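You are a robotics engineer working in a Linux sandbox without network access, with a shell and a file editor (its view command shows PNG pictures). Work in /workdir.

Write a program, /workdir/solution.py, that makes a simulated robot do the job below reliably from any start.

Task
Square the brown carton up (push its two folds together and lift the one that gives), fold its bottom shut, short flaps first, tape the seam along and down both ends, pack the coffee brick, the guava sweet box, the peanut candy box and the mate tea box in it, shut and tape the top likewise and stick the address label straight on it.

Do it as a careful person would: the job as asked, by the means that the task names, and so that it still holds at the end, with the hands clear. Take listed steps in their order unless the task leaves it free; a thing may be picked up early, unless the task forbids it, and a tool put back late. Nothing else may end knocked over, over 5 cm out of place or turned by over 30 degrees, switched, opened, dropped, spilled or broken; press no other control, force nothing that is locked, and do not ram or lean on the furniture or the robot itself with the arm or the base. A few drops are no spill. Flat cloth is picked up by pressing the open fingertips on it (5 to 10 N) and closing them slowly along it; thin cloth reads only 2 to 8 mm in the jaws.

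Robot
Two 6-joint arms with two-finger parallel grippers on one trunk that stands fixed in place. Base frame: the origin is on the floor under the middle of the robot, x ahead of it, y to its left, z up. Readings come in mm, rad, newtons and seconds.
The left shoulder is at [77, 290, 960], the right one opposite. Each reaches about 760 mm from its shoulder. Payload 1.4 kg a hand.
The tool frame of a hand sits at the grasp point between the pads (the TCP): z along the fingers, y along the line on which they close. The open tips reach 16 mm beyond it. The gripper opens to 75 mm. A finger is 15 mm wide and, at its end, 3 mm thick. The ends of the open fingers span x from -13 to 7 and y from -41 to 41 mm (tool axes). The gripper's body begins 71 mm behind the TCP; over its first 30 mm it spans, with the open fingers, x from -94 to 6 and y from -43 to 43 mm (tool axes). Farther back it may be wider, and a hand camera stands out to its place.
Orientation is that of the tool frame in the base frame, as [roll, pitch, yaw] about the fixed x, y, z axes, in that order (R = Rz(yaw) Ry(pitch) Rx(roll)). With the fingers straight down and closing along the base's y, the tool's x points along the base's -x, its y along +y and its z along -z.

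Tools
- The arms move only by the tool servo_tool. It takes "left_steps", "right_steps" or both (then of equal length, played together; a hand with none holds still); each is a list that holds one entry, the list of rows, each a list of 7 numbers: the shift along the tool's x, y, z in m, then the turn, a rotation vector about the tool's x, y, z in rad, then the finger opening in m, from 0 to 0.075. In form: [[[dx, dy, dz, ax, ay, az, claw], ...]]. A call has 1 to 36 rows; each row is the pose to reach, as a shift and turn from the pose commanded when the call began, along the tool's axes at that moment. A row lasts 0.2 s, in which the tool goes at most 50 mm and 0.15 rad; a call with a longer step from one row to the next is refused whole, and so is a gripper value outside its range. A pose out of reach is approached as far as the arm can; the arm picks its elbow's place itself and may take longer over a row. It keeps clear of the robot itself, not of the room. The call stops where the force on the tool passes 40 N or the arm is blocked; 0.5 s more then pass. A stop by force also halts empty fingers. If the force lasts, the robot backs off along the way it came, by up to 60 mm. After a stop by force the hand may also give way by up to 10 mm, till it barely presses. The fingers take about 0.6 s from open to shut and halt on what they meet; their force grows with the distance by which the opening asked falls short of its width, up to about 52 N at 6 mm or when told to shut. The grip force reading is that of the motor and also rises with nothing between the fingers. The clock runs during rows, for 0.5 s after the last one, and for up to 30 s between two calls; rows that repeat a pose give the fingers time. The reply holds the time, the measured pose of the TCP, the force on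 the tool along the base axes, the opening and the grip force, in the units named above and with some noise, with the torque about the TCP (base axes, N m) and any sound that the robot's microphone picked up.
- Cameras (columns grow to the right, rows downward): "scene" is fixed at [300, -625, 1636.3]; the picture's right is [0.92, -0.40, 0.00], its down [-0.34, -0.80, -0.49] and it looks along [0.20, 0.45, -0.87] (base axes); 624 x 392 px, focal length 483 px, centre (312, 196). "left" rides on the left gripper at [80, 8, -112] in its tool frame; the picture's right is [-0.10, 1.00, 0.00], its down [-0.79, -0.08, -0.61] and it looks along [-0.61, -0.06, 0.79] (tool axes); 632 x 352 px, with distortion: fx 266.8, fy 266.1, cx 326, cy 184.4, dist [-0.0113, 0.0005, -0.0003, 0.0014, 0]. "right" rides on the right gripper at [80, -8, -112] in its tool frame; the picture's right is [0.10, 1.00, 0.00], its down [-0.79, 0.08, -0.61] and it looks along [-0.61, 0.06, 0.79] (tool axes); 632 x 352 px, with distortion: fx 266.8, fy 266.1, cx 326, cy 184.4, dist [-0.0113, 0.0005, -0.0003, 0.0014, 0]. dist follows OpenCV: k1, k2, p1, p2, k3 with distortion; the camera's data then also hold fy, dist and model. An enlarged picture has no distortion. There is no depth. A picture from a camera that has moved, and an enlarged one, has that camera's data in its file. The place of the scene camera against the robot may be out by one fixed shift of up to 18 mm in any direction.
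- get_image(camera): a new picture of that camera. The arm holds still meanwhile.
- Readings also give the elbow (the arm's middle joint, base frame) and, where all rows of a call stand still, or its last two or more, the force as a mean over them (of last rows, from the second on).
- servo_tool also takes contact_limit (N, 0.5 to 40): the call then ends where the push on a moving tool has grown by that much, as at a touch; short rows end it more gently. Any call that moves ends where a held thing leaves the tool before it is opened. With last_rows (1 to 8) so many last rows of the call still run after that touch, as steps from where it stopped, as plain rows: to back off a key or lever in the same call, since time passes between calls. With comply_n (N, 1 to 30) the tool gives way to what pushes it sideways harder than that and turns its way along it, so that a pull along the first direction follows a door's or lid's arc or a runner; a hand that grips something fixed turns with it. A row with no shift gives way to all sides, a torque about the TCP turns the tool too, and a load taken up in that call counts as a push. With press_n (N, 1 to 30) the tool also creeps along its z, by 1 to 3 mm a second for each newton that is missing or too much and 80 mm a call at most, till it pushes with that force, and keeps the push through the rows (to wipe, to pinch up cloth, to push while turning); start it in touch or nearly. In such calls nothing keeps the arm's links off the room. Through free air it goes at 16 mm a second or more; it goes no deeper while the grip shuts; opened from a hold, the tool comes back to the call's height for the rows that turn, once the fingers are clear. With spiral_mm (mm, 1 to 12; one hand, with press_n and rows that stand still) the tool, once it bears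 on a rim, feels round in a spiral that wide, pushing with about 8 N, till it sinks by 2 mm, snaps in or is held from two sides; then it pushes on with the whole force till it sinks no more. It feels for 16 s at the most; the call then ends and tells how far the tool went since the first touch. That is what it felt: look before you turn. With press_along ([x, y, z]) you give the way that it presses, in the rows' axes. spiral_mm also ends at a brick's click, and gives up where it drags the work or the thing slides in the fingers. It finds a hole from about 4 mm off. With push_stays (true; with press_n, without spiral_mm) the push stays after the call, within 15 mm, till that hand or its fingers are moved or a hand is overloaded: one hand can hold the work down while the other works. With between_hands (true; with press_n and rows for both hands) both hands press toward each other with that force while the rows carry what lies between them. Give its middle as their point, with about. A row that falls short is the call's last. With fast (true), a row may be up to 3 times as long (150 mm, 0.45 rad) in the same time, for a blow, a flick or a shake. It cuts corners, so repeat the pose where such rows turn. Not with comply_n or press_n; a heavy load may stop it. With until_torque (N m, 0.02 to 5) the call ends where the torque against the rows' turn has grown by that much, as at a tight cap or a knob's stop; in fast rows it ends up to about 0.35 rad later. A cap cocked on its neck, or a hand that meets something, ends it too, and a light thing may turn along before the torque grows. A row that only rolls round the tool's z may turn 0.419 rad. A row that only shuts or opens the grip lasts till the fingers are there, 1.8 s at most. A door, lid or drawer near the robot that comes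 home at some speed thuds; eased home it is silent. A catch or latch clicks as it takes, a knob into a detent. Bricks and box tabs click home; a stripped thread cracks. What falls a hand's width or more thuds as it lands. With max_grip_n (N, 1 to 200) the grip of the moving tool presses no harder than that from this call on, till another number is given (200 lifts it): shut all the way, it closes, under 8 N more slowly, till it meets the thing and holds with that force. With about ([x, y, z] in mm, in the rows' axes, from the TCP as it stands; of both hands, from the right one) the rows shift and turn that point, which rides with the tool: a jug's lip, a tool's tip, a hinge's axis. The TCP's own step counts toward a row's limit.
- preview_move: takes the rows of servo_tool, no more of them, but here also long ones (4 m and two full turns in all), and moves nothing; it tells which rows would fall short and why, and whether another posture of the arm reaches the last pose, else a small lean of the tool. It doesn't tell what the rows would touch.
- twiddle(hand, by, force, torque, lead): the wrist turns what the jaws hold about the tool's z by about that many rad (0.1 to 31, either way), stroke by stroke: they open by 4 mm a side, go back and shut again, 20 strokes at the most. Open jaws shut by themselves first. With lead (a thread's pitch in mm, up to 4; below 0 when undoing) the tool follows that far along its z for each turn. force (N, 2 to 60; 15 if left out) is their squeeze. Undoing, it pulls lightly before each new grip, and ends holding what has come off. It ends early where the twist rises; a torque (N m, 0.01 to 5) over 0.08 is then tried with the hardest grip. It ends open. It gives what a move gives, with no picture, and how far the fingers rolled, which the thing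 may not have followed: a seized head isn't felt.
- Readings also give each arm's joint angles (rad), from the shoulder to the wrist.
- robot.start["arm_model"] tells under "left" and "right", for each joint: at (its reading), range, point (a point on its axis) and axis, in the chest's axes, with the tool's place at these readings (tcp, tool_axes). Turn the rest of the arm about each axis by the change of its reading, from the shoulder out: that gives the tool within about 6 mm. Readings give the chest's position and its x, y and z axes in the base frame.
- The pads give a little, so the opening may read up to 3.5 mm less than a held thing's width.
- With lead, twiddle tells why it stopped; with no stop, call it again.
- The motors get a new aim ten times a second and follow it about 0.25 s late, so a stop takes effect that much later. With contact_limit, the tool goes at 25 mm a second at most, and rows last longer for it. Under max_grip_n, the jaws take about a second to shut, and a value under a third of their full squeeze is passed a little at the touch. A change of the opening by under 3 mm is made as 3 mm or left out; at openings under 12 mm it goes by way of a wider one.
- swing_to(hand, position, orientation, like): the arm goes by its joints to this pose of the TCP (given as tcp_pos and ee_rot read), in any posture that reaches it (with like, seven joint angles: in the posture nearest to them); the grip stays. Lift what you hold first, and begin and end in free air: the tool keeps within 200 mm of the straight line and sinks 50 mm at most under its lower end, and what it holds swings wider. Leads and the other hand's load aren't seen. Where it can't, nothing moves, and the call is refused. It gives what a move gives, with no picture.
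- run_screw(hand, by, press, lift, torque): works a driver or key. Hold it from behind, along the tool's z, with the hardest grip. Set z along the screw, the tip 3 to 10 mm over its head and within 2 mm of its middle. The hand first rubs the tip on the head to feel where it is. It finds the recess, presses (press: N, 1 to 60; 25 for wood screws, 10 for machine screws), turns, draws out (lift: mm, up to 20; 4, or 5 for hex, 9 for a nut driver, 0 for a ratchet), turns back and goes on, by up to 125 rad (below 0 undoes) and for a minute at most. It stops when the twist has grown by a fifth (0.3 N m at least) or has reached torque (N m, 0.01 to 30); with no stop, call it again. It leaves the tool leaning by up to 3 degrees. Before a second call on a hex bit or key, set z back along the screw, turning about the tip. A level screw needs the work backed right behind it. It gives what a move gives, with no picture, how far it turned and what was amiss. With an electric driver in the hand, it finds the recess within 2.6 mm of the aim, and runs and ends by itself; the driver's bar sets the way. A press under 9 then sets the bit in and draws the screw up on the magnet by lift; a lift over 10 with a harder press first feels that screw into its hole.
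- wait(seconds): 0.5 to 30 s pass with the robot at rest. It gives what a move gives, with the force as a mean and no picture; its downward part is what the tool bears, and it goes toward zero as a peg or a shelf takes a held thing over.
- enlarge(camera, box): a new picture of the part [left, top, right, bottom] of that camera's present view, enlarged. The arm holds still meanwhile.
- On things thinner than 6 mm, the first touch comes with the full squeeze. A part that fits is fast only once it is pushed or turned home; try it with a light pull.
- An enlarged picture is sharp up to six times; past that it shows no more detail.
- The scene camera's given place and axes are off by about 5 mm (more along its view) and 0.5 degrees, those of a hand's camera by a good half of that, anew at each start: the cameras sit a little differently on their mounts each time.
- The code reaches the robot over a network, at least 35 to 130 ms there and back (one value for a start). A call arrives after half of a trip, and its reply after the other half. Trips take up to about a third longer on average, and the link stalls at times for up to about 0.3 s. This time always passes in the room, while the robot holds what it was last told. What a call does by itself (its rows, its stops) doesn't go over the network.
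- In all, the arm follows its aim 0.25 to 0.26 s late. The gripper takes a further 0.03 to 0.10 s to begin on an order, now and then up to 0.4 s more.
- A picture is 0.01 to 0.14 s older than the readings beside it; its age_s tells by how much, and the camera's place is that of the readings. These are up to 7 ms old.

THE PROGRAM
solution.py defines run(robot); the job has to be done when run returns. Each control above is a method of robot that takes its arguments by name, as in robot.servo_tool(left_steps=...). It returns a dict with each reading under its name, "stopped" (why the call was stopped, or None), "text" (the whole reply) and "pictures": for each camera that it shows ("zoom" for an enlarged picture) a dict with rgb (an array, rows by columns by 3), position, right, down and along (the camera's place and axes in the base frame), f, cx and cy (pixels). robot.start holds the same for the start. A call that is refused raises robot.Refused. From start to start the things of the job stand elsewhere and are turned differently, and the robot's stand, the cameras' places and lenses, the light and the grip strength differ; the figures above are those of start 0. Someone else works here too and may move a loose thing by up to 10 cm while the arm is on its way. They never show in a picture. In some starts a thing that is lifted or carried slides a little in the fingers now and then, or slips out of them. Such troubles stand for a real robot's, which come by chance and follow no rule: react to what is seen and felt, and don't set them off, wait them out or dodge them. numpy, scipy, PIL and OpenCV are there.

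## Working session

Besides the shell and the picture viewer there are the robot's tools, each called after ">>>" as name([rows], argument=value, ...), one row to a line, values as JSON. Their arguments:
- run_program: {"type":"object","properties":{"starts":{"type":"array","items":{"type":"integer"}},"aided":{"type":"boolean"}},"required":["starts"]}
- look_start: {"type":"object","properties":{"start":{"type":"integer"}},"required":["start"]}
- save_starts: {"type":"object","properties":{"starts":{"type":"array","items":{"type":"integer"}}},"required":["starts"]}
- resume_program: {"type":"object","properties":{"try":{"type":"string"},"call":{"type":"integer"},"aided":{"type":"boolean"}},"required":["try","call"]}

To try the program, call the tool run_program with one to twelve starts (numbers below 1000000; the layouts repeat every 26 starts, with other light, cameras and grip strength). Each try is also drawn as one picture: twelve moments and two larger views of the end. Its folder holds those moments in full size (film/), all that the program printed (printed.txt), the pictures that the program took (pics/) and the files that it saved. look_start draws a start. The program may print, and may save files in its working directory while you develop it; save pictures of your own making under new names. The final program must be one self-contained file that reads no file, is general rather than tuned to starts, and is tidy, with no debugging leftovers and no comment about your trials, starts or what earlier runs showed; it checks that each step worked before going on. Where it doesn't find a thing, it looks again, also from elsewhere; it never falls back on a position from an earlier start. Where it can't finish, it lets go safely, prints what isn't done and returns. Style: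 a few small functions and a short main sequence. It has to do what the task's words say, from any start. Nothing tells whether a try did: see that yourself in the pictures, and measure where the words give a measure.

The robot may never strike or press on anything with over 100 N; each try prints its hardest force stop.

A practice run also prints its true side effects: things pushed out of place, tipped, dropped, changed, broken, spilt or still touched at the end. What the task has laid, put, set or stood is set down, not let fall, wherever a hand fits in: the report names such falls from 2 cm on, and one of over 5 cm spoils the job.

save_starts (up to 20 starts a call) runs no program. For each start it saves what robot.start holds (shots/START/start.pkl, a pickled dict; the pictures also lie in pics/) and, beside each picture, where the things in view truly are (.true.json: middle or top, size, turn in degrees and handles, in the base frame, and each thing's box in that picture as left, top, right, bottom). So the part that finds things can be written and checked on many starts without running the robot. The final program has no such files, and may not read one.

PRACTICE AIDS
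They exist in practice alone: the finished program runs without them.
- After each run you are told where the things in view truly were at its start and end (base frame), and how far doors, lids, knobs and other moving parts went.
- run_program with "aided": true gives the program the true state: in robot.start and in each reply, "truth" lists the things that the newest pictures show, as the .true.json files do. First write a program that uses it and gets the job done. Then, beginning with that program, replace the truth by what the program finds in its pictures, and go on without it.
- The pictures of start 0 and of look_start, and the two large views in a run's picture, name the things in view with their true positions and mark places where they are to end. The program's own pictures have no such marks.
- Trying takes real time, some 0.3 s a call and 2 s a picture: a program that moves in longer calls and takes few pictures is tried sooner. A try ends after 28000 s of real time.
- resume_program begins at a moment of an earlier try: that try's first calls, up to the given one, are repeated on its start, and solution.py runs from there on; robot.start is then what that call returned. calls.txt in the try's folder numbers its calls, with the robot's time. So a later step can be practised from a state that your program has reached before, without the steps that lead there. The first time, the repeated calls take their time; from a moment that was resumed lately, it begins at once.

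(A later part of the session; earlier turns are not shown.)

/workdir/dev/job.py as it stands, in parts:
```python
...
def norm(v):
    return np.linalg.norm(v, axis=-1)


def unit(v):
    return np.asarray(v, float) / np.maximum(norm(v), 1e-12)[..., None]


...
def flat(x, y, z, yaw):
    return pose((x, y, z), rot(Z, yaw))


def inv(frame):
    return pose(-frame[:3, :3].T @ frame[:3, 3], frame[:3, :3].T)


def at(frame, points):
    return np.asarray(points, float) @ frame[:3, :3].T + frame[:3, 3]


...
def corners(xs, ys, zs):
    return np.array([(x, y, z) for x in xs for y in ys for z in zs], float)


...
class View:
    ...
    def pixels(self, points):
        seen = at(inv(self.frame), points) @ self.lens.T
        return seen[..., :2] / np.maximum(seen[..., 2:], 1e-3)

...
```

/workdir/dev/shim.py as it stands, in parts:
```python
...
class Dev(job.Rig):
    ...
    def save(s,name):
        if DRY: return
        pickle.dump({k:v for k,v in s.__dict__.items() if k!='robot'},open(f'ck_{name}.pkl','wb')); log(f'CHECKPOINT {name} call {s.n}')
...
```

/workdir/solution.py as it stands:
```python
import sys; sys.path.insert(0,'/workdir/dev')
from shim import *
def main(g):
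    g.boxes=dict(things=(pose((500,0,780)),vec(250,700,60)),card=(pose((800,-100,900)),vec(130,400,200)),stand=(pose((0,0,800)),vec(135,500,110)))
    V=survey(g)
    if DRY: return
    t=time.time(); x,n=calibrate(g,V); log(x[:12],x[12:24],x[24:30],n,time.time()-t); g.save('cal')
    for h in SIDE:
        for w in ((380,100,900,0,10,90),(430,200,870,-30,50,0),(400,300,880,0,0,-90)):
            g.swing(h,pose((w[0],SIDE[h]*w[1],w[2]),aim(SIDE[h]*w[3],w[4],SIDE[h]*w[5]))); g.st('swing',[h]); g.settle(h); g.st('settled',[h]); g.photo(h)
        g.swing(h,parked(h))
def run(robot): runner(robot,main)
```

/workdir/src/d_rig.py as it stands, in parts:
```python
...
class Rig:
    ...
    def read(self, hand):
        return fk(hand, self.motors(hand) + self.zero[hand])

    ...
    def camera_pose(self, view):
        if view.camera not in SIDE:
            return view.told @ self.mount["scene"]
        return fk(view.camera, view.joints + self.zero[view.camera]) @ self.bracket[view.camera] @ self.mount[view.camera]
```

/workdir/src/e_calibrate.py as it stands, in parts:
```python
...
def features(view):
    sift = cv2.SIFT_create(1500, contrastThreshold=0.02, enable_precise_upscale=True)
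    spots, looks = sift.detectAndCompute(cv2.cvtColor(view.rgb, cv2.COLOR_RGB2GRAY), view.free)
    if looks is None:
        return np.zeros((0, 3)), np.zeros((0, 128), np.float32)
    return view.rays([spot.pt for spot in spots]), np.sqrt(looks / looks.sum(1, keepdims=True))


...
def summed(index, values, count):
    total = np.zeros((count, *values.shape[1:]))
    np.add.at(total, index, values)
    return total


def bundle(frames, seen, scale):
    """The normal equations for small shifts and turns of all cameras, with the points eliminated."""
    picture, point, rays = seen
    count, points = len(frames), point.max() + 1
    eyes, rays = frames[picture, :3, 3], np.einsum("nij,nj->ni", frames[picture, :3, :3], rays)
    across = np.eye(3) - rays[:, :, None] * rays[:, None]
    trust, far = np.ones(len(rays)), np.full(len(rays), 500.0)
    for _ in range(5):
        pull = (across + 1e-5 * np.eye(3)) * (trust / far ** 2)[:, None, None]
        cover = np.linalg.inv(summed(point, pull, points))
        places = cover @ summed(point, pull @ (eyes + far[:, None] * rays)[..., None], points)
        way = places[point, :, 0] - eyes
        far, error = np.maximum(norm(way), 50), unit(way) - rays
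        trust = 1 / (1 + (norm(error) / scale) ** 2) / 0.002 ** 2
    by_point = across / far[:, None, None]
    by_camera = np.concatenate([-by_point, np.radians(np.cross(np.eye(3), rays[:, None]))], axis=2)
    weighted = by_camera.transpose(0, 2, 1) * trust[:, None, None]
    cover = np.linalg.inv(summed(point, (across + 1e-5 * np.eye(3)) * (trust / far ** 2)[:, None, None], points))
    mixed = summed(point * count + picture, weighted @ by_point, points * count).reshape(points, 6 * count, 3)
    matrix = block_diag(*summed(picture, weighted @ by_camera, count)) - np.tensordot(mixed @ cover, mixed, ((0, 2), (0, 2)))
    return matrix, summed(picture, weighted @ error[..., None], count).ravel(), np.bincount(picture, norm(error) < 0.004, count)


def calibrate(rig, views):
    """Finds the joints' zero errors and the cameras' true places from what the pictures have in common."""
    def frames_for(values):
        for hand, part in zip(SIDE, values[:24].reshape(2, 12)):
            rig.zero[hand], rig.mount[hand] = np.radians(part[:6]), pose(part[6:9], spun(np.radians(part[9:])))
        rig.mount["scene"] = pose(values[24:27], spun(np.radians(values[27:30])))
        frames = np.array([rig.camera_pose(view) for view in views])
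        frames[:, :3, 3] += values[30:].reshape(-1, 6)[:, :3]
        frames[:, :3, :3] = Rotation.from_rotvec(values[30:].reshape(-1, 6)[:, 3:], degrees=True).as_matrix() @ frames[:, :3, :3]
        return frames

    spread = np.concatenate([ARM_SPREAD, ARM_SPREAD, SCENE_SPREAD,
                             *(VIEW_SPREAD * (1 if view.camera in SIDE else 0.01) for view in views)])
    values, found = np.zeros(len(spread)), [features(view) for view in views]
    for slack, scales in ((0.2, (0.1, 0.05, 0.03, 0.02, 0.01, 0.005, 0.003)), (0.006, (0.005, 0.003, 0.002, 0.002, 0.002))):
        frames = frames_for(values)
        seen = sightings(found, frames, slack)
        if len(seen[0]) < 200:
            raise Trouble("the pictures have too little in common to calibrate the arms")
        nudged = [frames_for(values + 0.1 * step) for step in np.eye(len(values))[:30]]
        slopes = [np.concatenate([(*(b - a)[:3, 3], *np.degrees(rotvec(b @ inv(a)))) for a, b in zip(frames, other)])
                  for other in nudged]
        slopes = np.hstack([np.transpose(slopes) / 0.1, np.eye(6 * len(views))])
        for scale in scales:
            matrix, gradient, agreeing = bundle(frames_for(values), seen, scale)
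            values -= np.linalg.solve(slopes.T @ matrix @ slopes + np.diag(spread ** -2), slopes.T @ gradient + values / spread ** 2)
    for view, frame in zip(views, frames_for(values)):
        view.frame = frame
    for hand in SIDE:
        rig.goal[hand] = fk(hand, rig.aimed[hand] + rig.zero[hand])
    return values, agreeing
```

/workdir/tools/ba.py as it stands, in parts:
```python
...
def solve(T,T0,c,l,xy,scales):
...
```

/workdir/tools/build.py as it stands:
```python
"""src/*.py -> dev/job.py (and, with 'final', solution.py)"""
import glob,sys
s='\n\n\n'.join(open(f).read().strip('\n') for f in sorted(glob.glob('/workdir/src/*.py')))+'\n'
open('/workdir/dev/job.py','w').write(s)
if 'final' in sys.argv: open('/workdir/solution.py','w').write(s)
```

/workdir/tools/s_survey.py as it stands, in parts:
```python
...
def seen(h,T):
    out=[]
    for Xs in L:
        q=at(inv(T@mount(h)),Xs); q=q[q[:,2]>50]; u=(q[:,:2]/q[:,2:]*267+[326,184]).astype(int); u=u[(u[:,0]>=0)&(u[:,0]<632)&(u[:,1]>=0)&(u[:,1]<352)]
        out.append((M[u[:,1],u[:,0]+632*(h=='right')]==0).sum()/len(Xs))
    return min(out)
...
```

>>> run_program(starts=[17,12,7,22], aided=true)

```text
start 17: the program ran to its end; ended at 163 s after 86 calls; force stops 0; side effects: none; picture: runs/077_start17/film.png
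truly, at the start (base frame, mm): brown carton middle [487.0, -77.0, 742.0], turned -91.0 degrees; coffee brick middle [372.0, 210.0, 764.0], turned -85.0 degrees; brown carton inside top [442.0, -76.0, 818.0], turned -91.0 degrees; guava sweet box middle [378.0, 110.0, 761.0], turned -90.0 degrees; peanut candy box middle [458.0, 214.0, 763.0], turned -88.0 degrees; mate tea box middle [464.0, 115.0, 764.0], turned -84.0 degrees; address label middle [576.0, 105.0, 815.0], turned -91.0 degrees; pantry tray middle [418.0, 162.0, 746.0], turned -87.0 degrees; brown carton left bottom flap middle [403.0, -50.0, 748.0], turned to 0.0 degrees (shut 90.0, open 0.0); brown carton front bottom flap middle [398.0, -75.0, 742.0], turned to 0.0 degrees (shut 90.0, open 0.0); label feeder middle [609.0, 105.0, 777.0], turned -91.0 degrees; brown carton left wall middle [487.0, -52.0, 748.0], turned to 2.0 degrees (shut 90.0, open 0.0); brown carton back bottom flap middle [395.0, -225.0, 751.0], turned to 0.0 degrees (shut 90.0, open 0.0); brown carton right bottom flap middle [398.0, -250.0, 744.0], turned to -0.0 degrees (shut 90.0, open 0.0); brown carton left top flap middle [572.0, -54.0, 748.0], turned to 0.0 degrees (shut 90.0, open 0.0); brown carton back wall middle [484.0, -227.0, 751.0], turned to 178.0 degrees (shut 90.0, open 0.0)
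truly, at the end (base frame, mm): coffee brick middle [372.0, 210.0, 764.0], turned -85.0 degrees; brown carton inside top [442.0, -76.0, 818.0], turned -91.0 degrees; guava sweet box middle [378.0, 110.0, 761.0], turned -90.0 degrees; peanut candy box middle [458.0, 214.0, 763.0], turned -88.0 degrees; mate tea box middle [464.0, 115.0, 764.0], turned -84.0 degrees; address label middle [576.0, 105.0, 815.0], turned -91.0 degrees; red tape gun middle [484.0, -448.0, 769.0], turned -2.0 degrees; brown carton right bottom flap middle [398.0, -250.0, 744.0], turned to -0.0 degrees (shut 90.0, open 0.0); brown carton back bottom flap middle [395.0, -225.0, 751.0], turned to 0.0 degrees (shut 90.0, open 0.0); brown carton right wall middle [483.0, -252.0, 744.0], turned to 2.0 degrees (shut 90.0, open 0.0); brown carton back wall middle [484.0, -227.0, 751.0], turned to 178.0 degrees (shut 90.0, open 0.0); pantry tray middle [418.0, 162.0, 746.0], turned -87.0 degrees
truly, parts that move: brown carton left bottom flap turns from 90 (shut) to 0 (open) degrees: 0 at the start, 0 to 0 on the way, 0 at the end; brown carton front bottom flap turns from 90 (shut) to 0 (open) degrees: 0 at the start, 0 to 0 on the way, 0 at the end; brown carton left wall turns from 90 (shut) to 0 (open) degrees: 2 at the start, 2 to 2 on the way, 2 at the end; brown carton back bottom flap turns from 90 (shut) to 0 (open) degrees: 0 at the start, 0 to 0 on the way, 0 at the end; brown carton right bottom flap turns from 90 (shut) to 0 (open) degrees: -0 at the start, -0 to -0 on the way, -0 at the end; brown carton left top flap turns from 90 (shut) to 0 (open) degrees: 0 at the start, 0 to 0 on the way, 0 at the end; brown carton back wall turns from 90 (shut) to 0 (open) degrees: 178 at the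 start, 178 to 178 on the way, 178 at the end; brown carton right wall turns from 90 (shut) to 0 (open) degrees: 2 at the start, 2 to 2 on the way, 2 at the end

start 12: the program ran to its end; ended at 157 s after 87 calls; force stops 0; side effects: none; picture: runs/077_start12/film.png
truly, at the start (base frame, mm): brown carton middle [474.0, -240.0, 742.0], turned -76.0 degrees; coffee brick middle [414.0, 108.0, 764.0], turned -88.0 degrees; brown carton inside top [430.0, -251.0, 818.0], turned -76.0 degrees; guava sweet box middle [414.0, 8.0, 761.0], turned -93.0 degrees; peanut candy box middle [500.0, 108.0, 763.0], turned -91.0 degrees; mate tea box middle [500.0, 8.0, 764.0], turned -87.0 degrees; address label middle [608.0, 33.0, 815.0], turned -85.0 degrees; brown carton left bottom flap middle [385.0, -237.0, 748.0], turned to 0.0 degrees (shut 90.0, open 0.0); brown carton front bottom flap middle [387.0, -262.0, 742.0], turned to 0.0 degrees (shut 90.0, open 0.0); brown carton left wall middle [467.0, -216.0, 748.0], turned to 2.0 degrees (shut 90.0, open 0.0); brown carton back bottom flap middle [424.0, -407.0, 751.0], turned to 0.0 degrees (shut 90.0, open 0.0); brown carton left top flap middle [550.0, -195.0, 748.0], turned to 0.0 degrees (shut 90.0, open 0.0); brown carton back wall middle [510.0, -386.0, 751.0], turned to 178.0 degrees (shut 90.0, open 0.0); brown carton front top flap middle [560.0, -218.0, 742.0], turned to 0.0 degrees (shut 90.0, open 0.0); brown carton back top flap middle [597.0, -364.0, 751.0], turned to 0.0 degrees (shut 90.0, open 0.0); pantry tray middle [457.0, 58.0, 746.0], turned -90.0 degrees
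truly, at the end (base frame, mm): brown carton middle [474.0, -240.0, 742.0], turned -76.0 degrees; coffee brick middle [414.0, 108.0, 764.0], turned -88.0 degrees; brown carton inside top [430.0, -251.0, 818.0], turned -76.0 degrees; guava sweet box middle [414.0, 8.0, 761.0], turned -93.0 degrees; peanut candy box middle [500.0, 108.0, 763.0], turned -91.0 degrees; mate tea box middle [500.0, 8.0, 764.0], turned -87.0 degrees; address label middle [608.0, 33.0, 815.0], turned -85.0 degrees; brown carton back bottom flap middle [424.0, -407.0, 751.0], turned to 0.0 degrees (shut 90.0, open 0.0); brown carton right bottom flap middle [434.0, -431.0, 744.0], turned to -0.0 degrees (shut 90.0, open 0.0); brown carton front bottom flap middle [387.0, -262.0, 742.0], turned to 0.0 degrees (shut 90.0, open 0.0); brown carton left bottom flap middle [385.0, -237.0, 748.0], turned to 0.0 degrees (shut 90.0, open 0.0); brown carton back wall middle [510.0, -386.0, 751.0], turned to 178.0 degrees (shut 90.0, open 0.0); red tape gun middle [513.0, -586.0, 769.0], turned 2.0 degrees; brown carton left wall middle [467.0, -216.0, 748.0], turned to 2.0 degrees (shut 90.0, open 0.0)
truly, parts that move: brown carton left bottom flap turns from 90 (shut) to 0 (open) degrees: 0 at the start, 0 to 0 on the way, 0 at the end; brown carton front bottom flap turns from 90 (shut) to 0 (open) degrees: 0 at the start, 0 to 0 on the way, 0 at the end; brown carton left wall turns from 90 (shut) to 0 (open) degrees: 2 at the start, 2 to 2 on the way, 2 at the end; brown carton back bottom flap turns from 90 (shut) to 0 (open) degrees: 0 at the start, 0 to 0 on the way, 0 at the end; brown carton left top flap turns from 90 (shut) to 0 (open) degrees: 0 at the start, 0 to 0 on the way, 0 at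 the end; brown carton back wall turns from 90 (shut) to 0 (open) degrees: 178 at the start, 178 to 178 on the way, 178 at the end; brown carton front top flap turns from 90 (shut) to 0 (open) degrees: 0 at the start, 0 to 0 on the way, 0 at the end; brown carton back top flap turns from 90 (shut) to 0 (open) degrees: 0 at the start, 0 to 0 on the way, 0 at the end

start 7: the program ran to its end; ended at 159 s after 88 calls; force stops 0; side effects: none; picture: runs/077_start7/film.png
truly, at the start (base frame, mm): coffee brick middle [417.0, 106.0, 764.0], turned -175.0 degrees; brown carton inside top [335.0, -199.0, 818.0], turned -103.0 degrees; guava sweet box middle [317.0, 100.0, 761.0], turned 180.0 degrees; peanut candy box middle [422.0, 20.0, 763.0], turned -178.0 degrees; mate tea box middle [322.0, 14.0, 764.0], turned -174.0 degrees; address label middle [527.0, 51.0, 815.0], turned -86.0 degrees; brown carton left bottom flap middle [301.0, -166.0, 748.0], turned to 0.0 degrees (shut 90.0, open 0.0); brown carton front bottom flap middle [292.0, -189.0, 742.0], turned to 0.0 degrees (shut 90.0, open 0.0); brown carton left wall middle [384.0, -185.0, 748.0], turned to 2.0 degrees (shut 90.0, open 0.0); brown carton back bottom flap middle [258.0, -335.0, 751.0], turned to 0.0 degrees (shut 90.0, open 0.0); brown carton back wall middle [344.0, -355.0, 751.0], turned to 178.0 degrees (shut 90.0, open 0.0); brown carton left top flap middle [467.0, -204.0, 748.0], turned to 0.0 degrees (shut 90.0, open 0.0); brown carton front top flap middle [465.0, -229.0, 742.0], turned to 0.0 degrees (shut 90.0, open 0.0); brown carton right wall middle [339.0, -380.0, 744.0], turned to 2.0 degrees (shut 90.0, open 0.0); brown carton back top flap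 middle [431.0, -375.0, 751.0], turned to 0.0 degrees (shut 90.0, open 0.0); pantry tray middle [369.0, 60.0, 746.0], turned -177.0 degrees
truly, at the end (base frame, mm): brown carton inside top [335.0, -199.0, 818.0], turned -103.0 degrees; guava sweet box middle [317.0, 100.0, 761.0], turned 180.0 degrees; mate tea box middle [322.0, 14.0, 764.0], turned -174.0 degrees; address label middle [527.0, 51.0, 815.0], turned -86.0 degrees; brown carton right bottom flap middle [256.0, -361.0, 744.0], turned to -0.0 degrees (shut 90.0, open 0.0); brown carton back bottom flap middle [258.0, -335.0, 751.0], turned to 0.0 degrees (shut 90.0, open 0.0); brown carton right wall middle [339.0, -380.0, 744.0], turned to 2.0 degrees (shut 90.0, open 0.0); brown carton back wall middle [344.0, -355.0, 751.0], turned to 178.0 degrees (shut 90.0, open 0.0); brown carton right top flap middle [421.0, -399.0, 744.0], turned to -0.0 degrees (shut 90.0, open 0.0); red tape gun middle [434.0, -537.0, 769.0], turned -9.0 degrees; brown carton back top flap middle [431.0, -375.0, 751.0], turned to 0.0 degrees (shut 90.0, open 0.0); brown carton front bottom flap middle [292.0, -189.0, 742.0], turned to 0.0 degrees (shut 90.0, open 0.0); brown carton left bottom flap middle [301.0, -166.0, 748.0], turned to 0.0 degrees (shut 90.0, open 0.0); brown carton left wall middle [384.0, -185.0, 748.0], turned to 2.0 degrees (shut 90.0, open 0.0); brown carton front top flap middle [465.0, -229.0, 742.0], turned to 0.0 degrees (shut 90.0, open 0.0); brown carton left top flap middle [467.0, -204.0, 748.0], turned to 0.0 degrees (shut 90.0, open 0.0)
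truly, parts that move: brown carton left bottom flap turns from 90 (shut) to 0 (open) degrees: 0 at the start, 0 to 0 on the way, 0 at the end; brown carton front bottom flap turns from 90 (shut) to 0 (open) degrees: 0 at the start, 0 to 0 on the way, 0 at the end; brown carton left wall turns from 90 (shut) to 0 (open) degrees: 2 at the start, 2 to 2 on the way, 2 at the end; brown carton back bottom flap turns from 90 (shut) to 0 (open) degrees: 0 at the start, 0 to 0 on the way, 0 at the end; brown carton back wall turns from 90 (shut) to 0 (open) degrees: 178 at the start, 178 to 178 on the way, 178 at the end; brown carton left top flap turns from 90 (shut) to 0 (open) degrees: 0 at the start, 0 to 0 on the way, 0 at the end; brown carton front top flap turns from 90 (shut) to 0 (open) degrees: 0 at the start, 0 to 0 on the way, 0 at the end; brown carton right wall turns from 90 (shut) to 0 (open) degrees: 2 at the start, 2 to 2 on the way, 2 at the end

start 22: the program ran to its end; ended at 158 s after 85 calls; force stops 0; side effects: none; picture: runs/077_start22/film.png
truly, at the start (base frame, mm): brown carton middle [535.0, -241.0, 742.0], turned -89.0 degrees; coffee brick middle [412.0, -51.0, 764.0], turned 12.0 degrees; brown carton inside top [491.0, -242.0, 818.0], turned -89.0 degrees; guava sweet box middle [511.0, -34.0, 761.0], turned 7.0 degrees; peanut candy box middle [397.0, 34.0, 763.0], turned 9.0 degrees; mate tea box middle [496.0, 51.0, 764.0], turned 13.0 degrees; address label middle [615.0, -17.0, 815.0], turned -93.0 degrees; brown carton front bottom flap middle [446.0, -242.0, 742.0], turned to 0.0 degrees (shut 90.0, open 0.0); brown carton left bottom flap middle [450.0, -217.0, 748.0], turned to 0.0 degrees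 (shut 90.0, open 0.0); brown carton back bottom flap middle [449.0, -392.0, 751.0], turned to 0.0 degrees (shut 90.0, open 0.0); brown carton left wall middle [535.0, -216.0, 748.0], turned to 2.0 degrees (shut 90.0, open 0.0); brown carton back wall middle [538.0, -391.0, 751.0], turned to 178.0 degrees (shut 90.0, open 0.0); brown carton left top flap middle [620.0, -214.0, 748.0], turned to 0.0 degrees (shut 90.0, open 0.0); brown carton front top flap middle [624.0, -239.0, 742.0], turned to 0.0 degrees (shut 90.0, open 0.0); brown carton back top flap middle [627.0, -389.0, 751.0], turned to 0.0 degrees (shut 90.0, open 0.0); pantry tray middle [454.0, 0.0, 746.0], turned 10.0 degrees
truly, at the end (base frame, mm): brown carton middle [535.0, -241.0, 742.0], turned -89.0 degrees; coffee brick middle [412.0, -51.0, 764.0], turned 12.0 degrees; brown carton inside top [491.0, -242.0, 818.0], turned -89.0 degrees; guava sweet box middle [511.0, -34.0, 761.0], turned 7.0 degrees; peanut candy box middle [397.0, 34.0, 763.0], turned 9.0 degrees; mate tea box middle [496.0, 51.0, 764.0], turned 13.0 degrees; address label middle [615.0, -17.0, 815.0], turned -93.0 degrees; brown carton right bottom flap middle [453.0, -417.0, 744.0], turned to -0.0 degrees (shut 90.0, open 0.0); brown carton back bottom flap middle [449.0, -392.0, 751.0], turned to 0.0 degrees (shut 90.0, open 0.0); brown carton back wall middle [538.0, -391.0, 751.0], turned to 178.0 degrees (shut 90.0, open 0.0); brown carton front bottom flap middle [446.0, -242.0, 742.0], turned to 0.0 degrees (shut 90.0, open 0.0); red tape gun middle [534.0, -623.0, 769.0], turned 3.0 degrees; brown carton left bottom flap middle [450.0, -217.0, 748.0], turned to 0.0 degrees (shut 90.0, open 0.0)
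truly, parts that move: brown carton front bottom flap turns from 90 (shut) to 0 (open) degrees: 0 at the start, 0 to 0 on the way, 0 at the end; brown carton left bottom flap turns from 90 (shut) to 0 (open) degrees: 0 at the start, 0 to 0 on the way, 0 at the end; brown carton back bottom flap turns from 90 (shut) to 0 (open) degrees: 0 at the start, 0 to 0 on the way, 0 at the end; brown carton left wall turns from 90 (shut) to 0 (open) degrees: 2 at the start, 2 to 2 on the way, 2 at the end; brown carton back wall turns from 90 (shut) to 0 (open) degrees: 178 at the start, 178 to 178 on the way, 178 at the end; brown carton left top flap turns from 90 (shut) to 0 (open) degrees: 0 at the start, 0 to 0 on the way, 0 at the end; brown carton front top flap turns from 90 (shut) to 0 (open) degrees: 0 at the start, 0 to 0 on the way, 0 at the end; brown carton back top flap turns from 90 (shut) to 0 (open) degrees: 0 at the start, 0 to 0 on the way, 0 at the end
```

```bash
cd /workdir; for d in runs/077*; do echo $d; ls -l --time-style=full-iso $d/w001.pkl $d/log.txt | cut -c40-62; cat $d/log.txt | cut -c1-420 | grep -v "swing |" | sed 's/  */ /g'; done; grep "swing |" runs/077_start17/log.txt
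```

```text
runs/077_start12
-03 14:57:39.019787239 
-03 14:54:53.421628309 
[ 2. -1.2 0.7 -4.2 1.4 2.6 -2.2 5.3 -1.4 0.1 -0.1 -0. ] [-0.9 -1.1 1.2 -2.1 -0.6 2.8 -0. 4.5 -0.9 0.1 -0. -0. ] [-13.7 -5.3 39.1 -0.6 1.6 0.6] [191. 97. 52. 15. 68. 152. 118. 146. 113. 120. 211. 238. 156. 338. 298. 250. 87. 264. 97. 77. 153. 180. 226. 173. 157. 202. 78. 139. 145. 73. 98. 95. 75.] 36.05457830429077
CHECKPOINT cal call 67
[69 t=129] settled |l (383,102,885) e(0,2,0) F(-2,0,0) w75
[73 t=134] settled |l (442,194,861) e(1,0,1) F(1,-1,0) w75
[75 t=138] settled |l (400,301,863) e(0,1,-1) F(-2,-1,0) w75
[79 t=146] settled |r (382,-101,885) e(-1,-1,0) F(-1,1,0) w75
[83 t=151] settled |r (442,-194,861) e(1,0,2) F(-2,0,0) w75
[85 t=155] settled |r (401,-301,863) e(1,-1,-1) F(-2,1,0) w75
real 171 s, sim 157 s, 87 calls
runs/077_start17
-03 14:57:36.828479965 
-03 14:54:53.906312421 
[ 0.2 -0.6 0.6 0.2 0.8 5.1 2.5 1.1 7.7 -0.3 0.2 0. ] [ 0.3 -0.1 0.2 -0. 0. 7. 0. 4.1 2.6 0.1 -0. 0. ] [ 6.6 -2.3 15.1 0.1 -0.9 0.3] [209. 58. 78. 133. 28. 70. 124. 152. 114. 102. 200. 207. 103. 329. 283. 319. 117. 187. 113. 64. 119. 127. 209. 110. 214. 362. 86. 246. 278. 164. 117. 151. 126.] 31.04058837890625
CHECKPOINT cal call 67
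[68 t=133] settled |l (385,100,884) e(2,0,0) F(-2,1,-1) w75
[72 t=138] settled |l (441,196,859) e(1,3,-1) F(1,0,-1) w75
[74 t=143] settled |l (401,301,863) e(1,1,-1) F(-3,0,0) w75
[78 t=151] settled |r (382,-100,884) e(-1,0,-1) F(-1,-1,0) w75
[82 t=156] settled |r (442,-196,861) e(1,-2,1) F(-1,0,-1) w75
[84 t=161] settled |r (400,-301,863) e(0,-1,-1) F(-2,0,-1) w75
real 169 s, sim 163 s, 86 calls
runs/077_start22
-03 14:57:38.111086315 
-03 14:54:51.432927835 
[ 1.9 -0.7 2.4 3.4 -1.1 -0.4 -4.6 2.6 -0.7 -0. 0.3 0.4] [-0. -1.4 3.1 4.7 0.4 -1.6 -3.2 6.1 5.2 -0. -0. 0.1] [ 35.9 -19.7 40.9 -0.8 0.9 0.3] [109. 40. 18. 9. 68. 99. 61. 76. 113. 40. 66. 151. 61. 190. 175. 121. 63. 113. 41. 72. 103. 78. 135. 70. 87. 103. 40. 152. 143. 90. 48. 38. 3.] 35.540751934051514
CHECKPOINT cal call 67
[68 t=130] settled |l (384,101,884) e(1,1,0) F(-2,1,-1) w75
[72 t=135] settled |l (442,193,861) e(1,-1,2) F(0,1,0) w75
[74 t=140] settled |l (401,301,864) e(1,1,0) F(-2,-1,0) w75
[77 t=146] settled |r (382,-99,884) e(0,1,0) F(-2,-1,0) w75
[81 t=151] settled |r (441,-194,861) e(1,0,1) F(1,0,-3) w75
[83 t=156] settled |r (400,-302,864) e(0,-2,0) F(-3,0,-1) w75
real 171 s, sim 158 s, 85 calls
runs/077_start7
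-03 14:57:38.128480028 
-03 14:54:54.135409442 
[-0.3 0.3 -0.1 -0.6 -0.8 4.8 -0.5 1.5 0.2 0.1 0. 0. ] [ 0.2 -0.2 0.6 -1.2 0.6 -1. -2.4 2.1 4.4 -0.1 0.1 0.1] [ 7.3 -4. 27.3 -0.7 -0.6 -0.1] [ 84. 16. 5. 94. 9. 160. 168. 123. 155. 134. 182. 250. 157. 345. 309. 219. 152. 270. 95. 65. 127. 130. 216. 131. 179. 228. 87. 208. 199. 140. 105. 122. 101.] 32.454129457473755
CHECKPOINT cal call 67
[69 t=129] settled |l (383,101,884) e(0,1,0) F(-1,0,-1) w75
[73 t=134] settled |l (440,196,857) e(-1,2,-3) F(0,0,0) w75
[77 t=141] settled |l (403,300,864) e(3,0,0) F(0,0,0) w75
[80 t=148] settled |r (384,-100,885) e(1,0,1) F(-1,-2,0) w75
[84 t=153] settled |r (440,-195,860) e(0,-1,0) F(2,0,-1) w75
[86 t=157] settled |r (401,-302,864) e(1,-2,0) F(-3,0,0) w75
real 170 s, sim 159 s, 88 calls
[68 t=133] swing |l (385,100,884) e(2,0,0) F(-2,1,-1) w75
[70 t=136] swing |l (438,195,857) e(-3,1,-2) F(3,0,0) w75
[74 t=143] swing |l (401,301,863) e(1,1,-1) F(-3,0,0) w75
[77 t=150] swing |r (385,-98,885) e(2,2,0) F(-2,-2,-1) w75
[80 t=154] swing |r (437,-196,857) e(-4,-2,-3) F(2,0,-1) w75
[84 t=161] swing |r (400,-301,863) e(0,-1,-1) F(-2,0,-1) w75
```

```bash
cd /workdir && cat > tools/calchk.py <<'E'
import sys,glob,pickle; sys.path.insert(0,'/workdir/dev')
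from shim import *
np.set_printoptions(precision=1,suppress=True,linewidth=190)
def load(run):
    g=Dev.__new__(Dev); g.__dict__.update(pickle.load(open(f'/workdir/runs/{run}/ck_cal.pkl','rb')))
    V=[pickle.load(open(f,'rb')) for f in sorted(glob.glob(f'/workdir/runs/{run}/w*.pkl'))]; return g,V
GOODS=['guava sweet box','peanut candy box','coffee brick','mate tea box']
def outline(t):
    s=np.array(t['size'])/2; return at(flat(*t['centre'],t['yaw']),[(s[0],s[1],s[2]),(-s[0],s[1],s[2]),(-s[0],-s[1],s[2]),(s[0],-s[1],s[2])])
def crop(v,truth,names=GOODS+['address label'],size=300,k=1):
    P=np.vstack([v.pixels(outline(truth[n])) for n in names]); c=(P.max(0)+P.min(0))/2; s=size/(np.ptp(P,axis=0).max()*1.15)
    A=np.array([[s,0,size/2-s*c[0]],[0,s,size/2-s*c[1]]]); im=cv2.warpAffine(v.rgb,A,(size,size),flags=cv2.INTER_CUBIC)
    for n in names: cv2.polylines(im,[np.int32((v.pixels(outline(truth[n]))*s+A[:,2])*16)],True,(0,255,255),1,cv2.LINE_AA,4)
    return im
if __name__=='__main__':
    rows=[]
    for run in sys.argv[1:]:
        g,V=load(run)
        for v in V: v.frame=g.camera_pose(v)
        rows.append(np.hstack([crop(V[i],g.truth) for i in (0,5,16,17,26)]))
    Image.fromarray(np.vstack(rows)).save('/workdir/view/m.png')
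E
python3 tools/calchk.py 077_start17 077_start12 077_start7 077_start22
```

```text
(no output)
```

View /workdir/view/m.png

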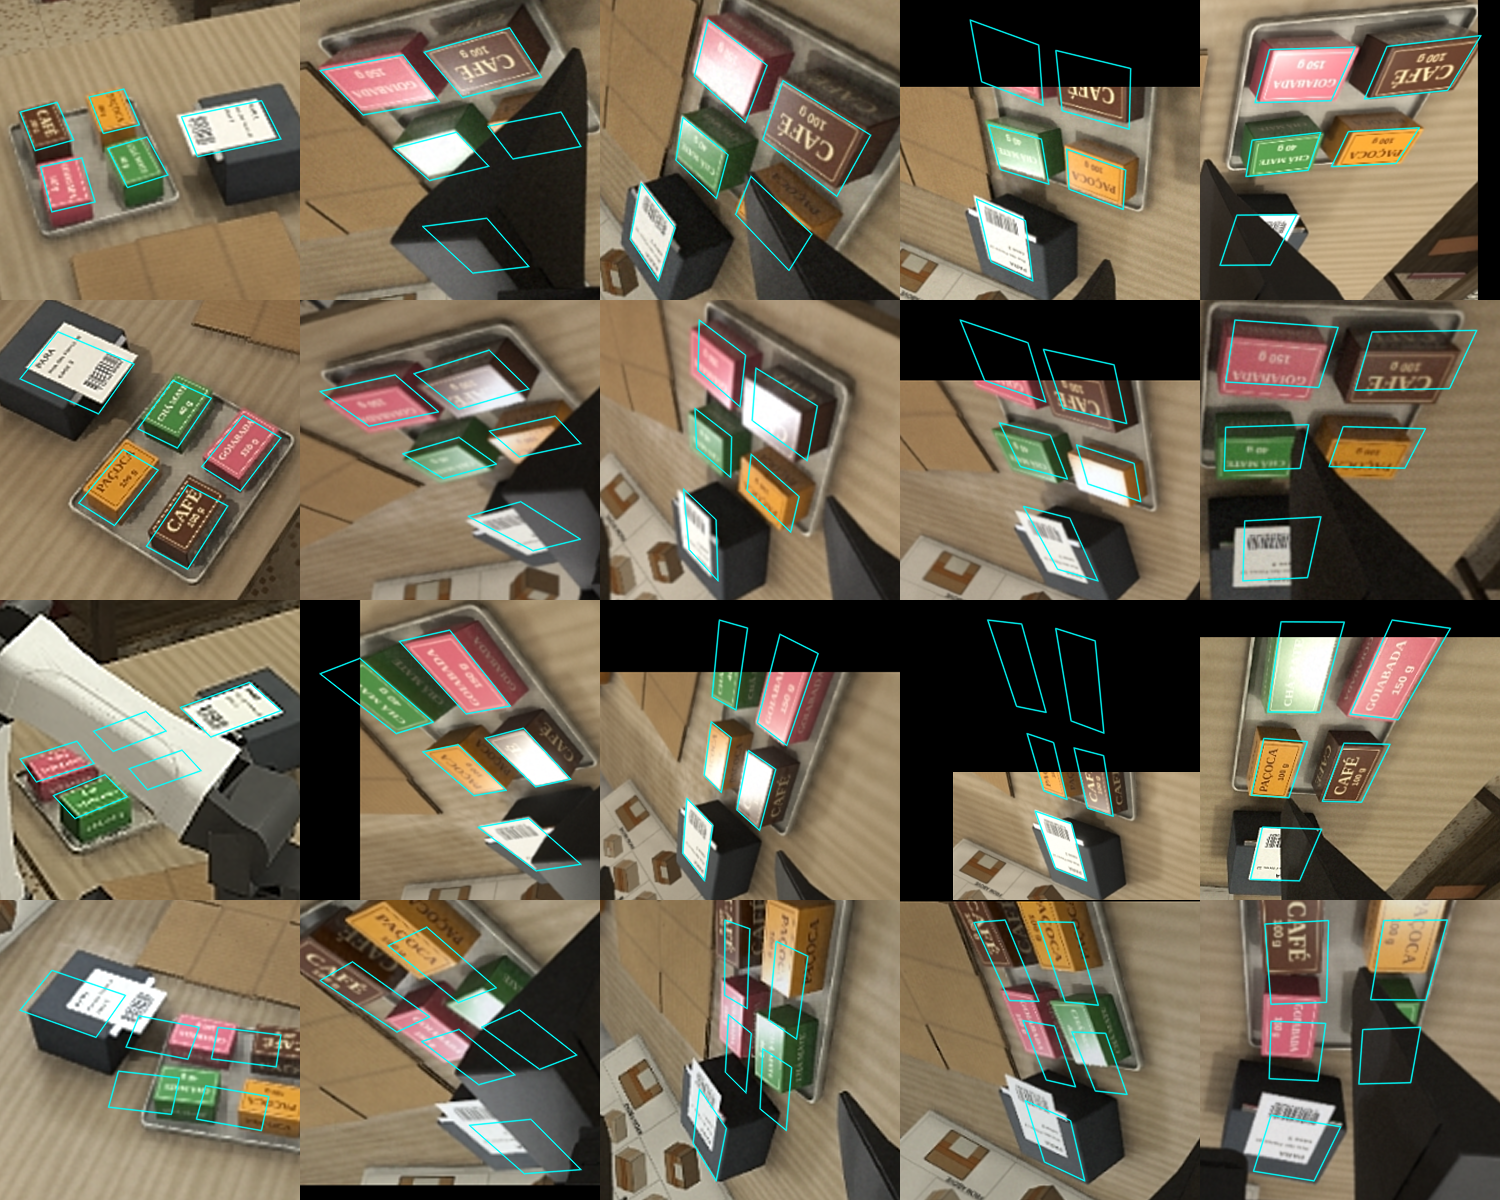

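```bash
cd /workdir && python3 - <<'E'
s=open('src/e_calibrate.py').read()
a=s.index("    by_point = across / far"); b=s.index("def calibrate")
s=s[:a]+'''    way = unit(way)
    by_point = (np.eye(3) - way[:, :, None] * way[:, None]) / far[:, None, None]
    by_camera = np.concatenate([-by_point, np.radians(np.cross(np.eye(3), way[:, None]))], axis=2)
    on_point, on_camera = (part.transpose(0, 2, 1) * trust[:, None, None] for part in (by_point, by_camera))
    cover = np.linalg.inv(summed(point, on_point @ by_point, points) + 1e-9 * np.eye(3))
    mixed = summed(point * count + picture, on_camera @ by_point, points * count).reshape(points, 6 * count, 3)
    taken = (mixed @ cover).transpose(1, 0, 2).reshape(6 * count, -1)
    matrix = block_diag(*summed(picture, on_camera @ by_camera, count)) - taken @ mixed.transpose(0, 2, 1).reshape(-1, 6 * count)
    gradient = summed(picture, on_camera @ error[..., None], count).ravel()
    gradient -= taken @ summed(point, on_point @ error[..., None], points).ravel()
    return matrix, gradient, np.bincount(picture, norm(error) < 0.004, count)


'''+s[b:]
s=s.replace('''        cover = np.linalg.inv(summed(point, pull, points))
        places = cover @ summed(point, pull @ (eyes + far[:, None] * rays)[..., None], points)
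''','''        places = np.linalg.solve(summed(point, pull, points), summed(point, pull @ (eyes + far[:, None] * rays)[..., None], points))
''').replace("(across + 1e-5 * np.eye(3))","(across + 1e-7 * np.eye(3))")
open('src/e_calibrate.py','w').write(s)
E
python3 tools/build.py; cat > tools/caltest.py <<'E'
import sys; sys.path.insert(0,'/workdir/tools')
from calchk import *
import functools,hashlib
def cached(f,key):
    p=f'/workdir/cal/{key}.pkl'
    if not os.path.exists(p): pickle.dump(f(),open(p,'wb'))
    return pickle.load(open(p,'rb'))
def truth_error(g,V):
    """rigid shift (mm) that lays true outlines of label and goods on the image edges"""
    from scipy.optimize import minimize
    from scipy.ndimage import map_coordinates
    out=[]
    for names in (['address label'],GOODS):
        S=[]
        for v in V:
            L=cv2.GaussianBlur(np.log(v.rgb.astype(np.float32)+20),(0,0),1.0); G=np.sqrt((cv2.Sobel(L,-1,1,0)**2+cv2.Sobel(L,-1,0,1)**2).sum(2)); G=np.tanh(G/3)
            P=np.vstack([o+k*(np.roll(o,1,0)-o) for o in [outline(g.truth[n]) for n in names] for k in np.linspace(.1,.9,9)])
            u=v.pixels(P); ok=map_coordinates(cv2.erode(v.free,np.ones((15,15))),u.T[::-1],order=0)>0
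            if ok.sum()>8: S.append((v,G,P[ok]))
        f=lambda d:-sum(map_coordinates(G,v.pixels(P+d).T[::-1],order=1).sum() for v,G,P in S)
        C=corners(*[np.arange(-8,9,4)]*3); d=min(C,key=f); out.append(minimize(f,d,method='Nelder-Mead',options=dict(xatol=.1,fatol=.01,initial_simplex=d+np.vstack([[0,0,0],2*np.eye(3)]))).x)
    return out
if __name__=='__main__':
  for run in sys.argv[1:]:
    g,V=load(run); V=V[:33]; F=cached(lambda:[features(v) for v in V],'F'+run); it=iter(F); job.features=lambda v:next(it)
    t=time.time(); x,n=calibrate(g,V); print(run,x[:12],x[12:24],x[24:30],n.sum(),'%.0fs'%(time.time()-t),'slack rms',np.sqrt((x[60:].reshape(-1,6)**2).mean(0)*100).round()/10); print('   error',truth_error(g,V),flush=True)
E
export OMP_NUM_THREADS=1; (python3 tools/caltest.py 077_start17 077_start12 & python3 tools/caltest.py 077_start7 077_start22; wait) | sed 's/  */ /g'
```

```text
077_start17 [-0.1 -0.4 0.5 0.1 0.8 5. 2.4 1.3 6.5 -0.2 0.2 0. ] [ 0.2 0.2 -0.2 0. 0. 7. 0.2 3.6 2.3 0.1 -0. 0. ] [ 9.3 -1.9 12. 0.1 -0.9 0.2] 5449.0 14s slack rms [0.6 0.6 0.7 0.2 0.2 0.2]
 error [array([-2.7, 2.6, 1.2]), array([-1.8, 1.7, 1.8])]
077_start7 [-0.5 0.4 0.1 -0.8 -0.8 4.7 -0.4 1.6 -2. 0.2 0. 0. ] [ 0.1 -0. 0.5 -1.3 0.6 -1.1 -2.3 1.8 2.6 -0. 0.1 0.1] [ 7. -0.9 14.9 -0.7 -0.5 -0.1] 4942.0 14s slack rms [0.6 0.5 0.5 0.2 0.2 0.1]
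 error [array([ 2. , -2.5, -2.2]), array([ 2.4, -2.5, -2.3])]
077_start12 [ 1.5 -0.6 -0. -4.1 1.4 2.3 -2.3 4.5 -3.9 0.2 -0.2 -0.1] [-1.2 -0.2 0.3 -2.2 -0.5 2.6 0.7 2.2 -4.2 0.1 -0. -0. ] [-19.3 -6.5 25.8 -0.6 1.5 0.5] 6660.0 17s slack rms [0.7 0.7 0.7 0.2 0.2 0.2]
 error [array([12. , -8.1, 1. ]), array([13.3, -5.6, 0.9])]
077_start22 [ 0.6 0.7 -0.2 4.2 -0.8 -1. -2.7 -1.8 -5.4 0. 0.3 0.3] [-0.4 0.6 0.5 5. 0.7 -2.3 0.1 2.4 1.4 -0.1 -0. -0. ] [12.9 -1.2 3.1 -0.2 0.9 0.4] 6139.0 17s slack rms [0.8 0.5 0.3 0.2 0.3 0.2]
 error [array([-20.6, -6.7, -1.8]), array([-8.4, -3.5, -0.9])]
```

```bash
cd /workdir && cat > /tmp/t1.py <<'E'
import sys; sys.path.insert(0,'/workdir/tools')
from caltest import *
import inspect
run=sys.argv[1]
src=inspect.getsource(job.calibrate).replace("(0.006, (0.005, 0.003, 0.002, 0.002, 0.002))","(0.02,(.02,.01,.005,.003,.003)),(0.006, (0.005, 0.003)+(0.002,)*6)")
src=src.replace("    for view, frame in zip(views, frames_for","            print(scale,values[[0,1,2,3,8,12,13,14,15,20,24,25,26]],agreeing.sum(),len(seen[0]),round(((values/spread)**2).sum()))\n    for view, frame in zip(views, frames_for")
exec(src,job.__dict__)
g,V=load(run); V=V[:33]; F=cached(None,'F'+run); it=iter(F); job.features=lambda v:next(it)
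x,n=job.calibrate(g,V); print('   error',truth_error(g,V),flush=True)
E
export OMP_NUM_THREADS=1; (python3 /tmp/t1.py 077_start12 > cal/a.txt & python3 /tmp/t1.py 077_start22 >cal/b.txt; wait); cat cal/a.txt cal/b.txt | sed 's/  */ /g'
```

```text
0.1 [ 1.4 -1.4 1.2 -4.6 -10.8 -1.2 0. 1.5 -3.5 -10.8 -34.4 38.1 46.5] 180.0 6399 2997
0.05 [ 1.8 -1.3 1.2 -4.8 -6.4 -1. -0.1 1.1 -2.9 -7.7 -35.4 26.3 47.4] 3626.0 6399 1384
0.03 [ 1.6 -1. 0.4 -4.2 -4.1 -1.1 -0.1 0.6 -2.4 -6.2 -28.6 11.2 38.7] 5123.0 6399 794
0.02 [ 1.6 -0.8 -0. -4. -2.6 -1.2 -0.2 0.4 -2.2 -5.5 -23.9 2. 33.8] 5468.0 6399 612
0.01 [ 1.6 -0.7 -0.3 -3.9 -1.7 -1.3 -0.2 0.4 -2.2 -5.1 -21. -3.9 29.5] 5591.0 6399 495
0.005 [ 1.6 -0.6 -0.2 -3.9 -2.9 -1.3 -0.2 0.3 -2.1 -5.2 -19.5 -6.6 25.9] 5649.0 6399 265
0.003 [ 1.5 -0.6 -0.1 -4. -4. -1.2 -0.2 0.2 -2.1 -5.1 -18.6 -7.2 24.1] 5635.0 6399 196
0.02 [ 1.4 -0.8 0.1 -4.1 -3.8 -1.2 -0.1 0.2 -2.1 -4.9 -21.1 -8. 27.7] 5579.0 7968 290
0.01 [ 1.4 -0.7 0.1 -4.1 -3.7 -1.2 -0.2 0.2 -2.1 -4.3 -20.4 -8.7 27. ] 5779.0 7968 242
0.005 [ 1.5 -0.6 0.1 -4.1 -3.8 -1.2 -0.2 0.3 -2.1 -4. -19.7 -8. 26.4] 5925.0 7968 219
0.003 [ 1.4 -0.6 0.1 -4.2 -3.8 -1.2 -0.2 0.3 -2.1 -3.8 -19.3 -7.2 26.2] 5907.0 7968 204
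0.003 [ 1.4 -0.6 0.1 -4.2 -3.8 -1.2 -0.2 0.3 -2.1 -3.8 -19.2 -7. 26.2] 5911.0 7968 201
0.005 [ 1.4 -0.6 0.1 -4.2 -3.9 -1.2 -0.2 0.3 -2.1 -4. -19.9 -6.5 25.6] 6743.0 8535 218
0.003 [ 1.4 -0.6 0.1 -4.2 -3.8 -1.2 -0.2 0.3 -2.2 -4. -19.8 -6.4 25.9] 6718.0 8535 211
0.002 [ 1.5 -0.6 0.1 -4.2 -3.7 -1.2 -0.2 0.3 -2.2 -4. -19.6 -6.4 26.2] 6668.0 8535 201
0.002 [ 1.5 -0.6 0.1 -4.2 -3.6 -1.2 -0.2 0.3 -2.2 -3.9 -19.5 -6.4 26.4] 6667.0 8535 199
0.002 [ 1.5 -0.6 0.1 -4.2 -3.6 -1.2 -0.2 0.4 -2.2 -3.9 -19.5 -6.4 26.5] 6664.0 8535 198
0.002 [ 1.5 -0.6 0.1 -4.2 -3.6 -1.2 -0.2 0.4 -2.2 -3.9 -19.5 -6.4 26.5] 6663.0 8535 198
0.002 [ 1.5 -0.6 0.1 -4.2 -3.6 -1.2 -0.2 0.4 -2.2 -3.9 -19.5 -6.4 26.5] 6666.0 8535 198
0.002 [ 1.5 -0.6 0.1 -4.2 -3.6 -1.2 -0.2 0.4 -2.2 -3.9 -19.5 -6.4 26.5] 6666.0 8535 198
 error [array([11.9, -8.1, 0.9]), array([13.2, -5.7, 0.8])]
0.1 [ 0.2 1.8 0.4 1.9 -21.3 0.1 0.8 -0.9 5.7 -6.2 -0.1 0.2 -12.6] 183.0 5329 4683
0.05 [ 0.1 1.4 0.5 2.5 -19.7 0.3 0.5 -0.9 6. -0.6 15.4 -1.5 -10.4] 2618.0 5329 2670
0.03 [ 0.2 1.2 0.1 3.2 -14.8 0.1 0.4 -0.6 6. 1.7 17.2 -2.8 -3.7] 3962.0 5329 1240
0.02 [ 0.4 1.1 -0.2 3.7 -11.3 -0.1 0.4 -0.2 5.7 1.6 15. -2. -0.6] 4277.0 5329 563
0.01 [ 0.5 0.9 -0.2 4.1 -8.1 -0.3 0.5 0.2 5.3 1.3 12.9 -1.8 1.8] 4478.0 5329 234
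0.005 [ 0.5 0.7 -0.2 4.1 -6.6 -0.3 0.6 0.4 5.1 1.4 12.5 -1.9 2.7] 4570.0 5329 178
0.003 [ 0.5 0.7 -0.2 4.2 -6.4 -0.3 0.6 0.4 5.1 1.3 12.6 -1.8 2.6] 4560.0 5329 163
0.02 [ 0.6 0.8 -0.4 4.3 -6.6 -0.4 0.5 0.3 5.2 -0.2 13.9 0.1 1.6] 4868.0 7195 258
0.01 [ 0.6 0.7 -0.2 4.2 -5.5 -0.4 0.6 0.4 5.2 0.7 13.6 -0.5 2.7] 5074.0 7195 214
0.005 [ 0.6 0.7 -0.2 4.2 -5.1 -0.4 0.6 0.4 5.1 1.1 13.8 -0.7 2.8] 5191.0 7195 187
0.003 [ 0.6 0.6 -0.2 4.3 -5.2 -0.4 0.6 0.5 5.1 1.2 14. -0.8 2.8] 5184.0 7195 169
0.003 [ 0.6 0.6 -0.2 4.3 -5.2 -0.4 0.6 0.5 5.1 1.3 14.1 -0.8 2.8] 5179.0 7195 164
0.005 [ 0.6 0.6 -0.1 4.2 -5. -0.4 0.7 0.5 5. 1.3 13.9 -0.6 2.9] 6208.0 7898 168
0.003 [ 0.6 0.7 -0.2 4.3 -5. -0.4 0.6 0.5 5. 1.3 13.6 -0.8 3. ] 6189.0 7898 163
0.002 [ 0.6 0.7 -0.2 4.3 -5.1 -0.4 0.6 0.5 5. 1.3 13.2 -1. 3.1] 6140.0 7898 156
0.002 [ 0.6 0.7 -0.2 4.3 -5.1 -0.4 0.6 0.5 5. 1.3 13.1 -1.1 3.1] 6135.0 7898 155
0.002 [ 0.6 0.7 -0.2 4.3 -5.1 -0.4 0.6 0.5 5. 1.3 13. -1.2 3.1] 6137.0 7898 154
0.002 [ 0.6 0.7 -0.2 4.3 -5.1 -0.4 0.6 0.5 5. 1.3 13. -1.2 3.2] 6136.0 7898 154
0.002 [ 0.6 0.7 -0.2 4.3 -5.1 -0.4 0.6 0.5 5. 1.3 13. -1.2 3.2] 6135.0 7898 154
0.002 [ 0.6 0.7 -0.2 4.3 -5.1 -0.4 0.6 0.5 5. 1.3 13. -1.2 3.2] 6135.0 7898 154
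 error [array([-20.8, -6.9, -1.8]), array([-8.5, -3.6, -0.7])]
```

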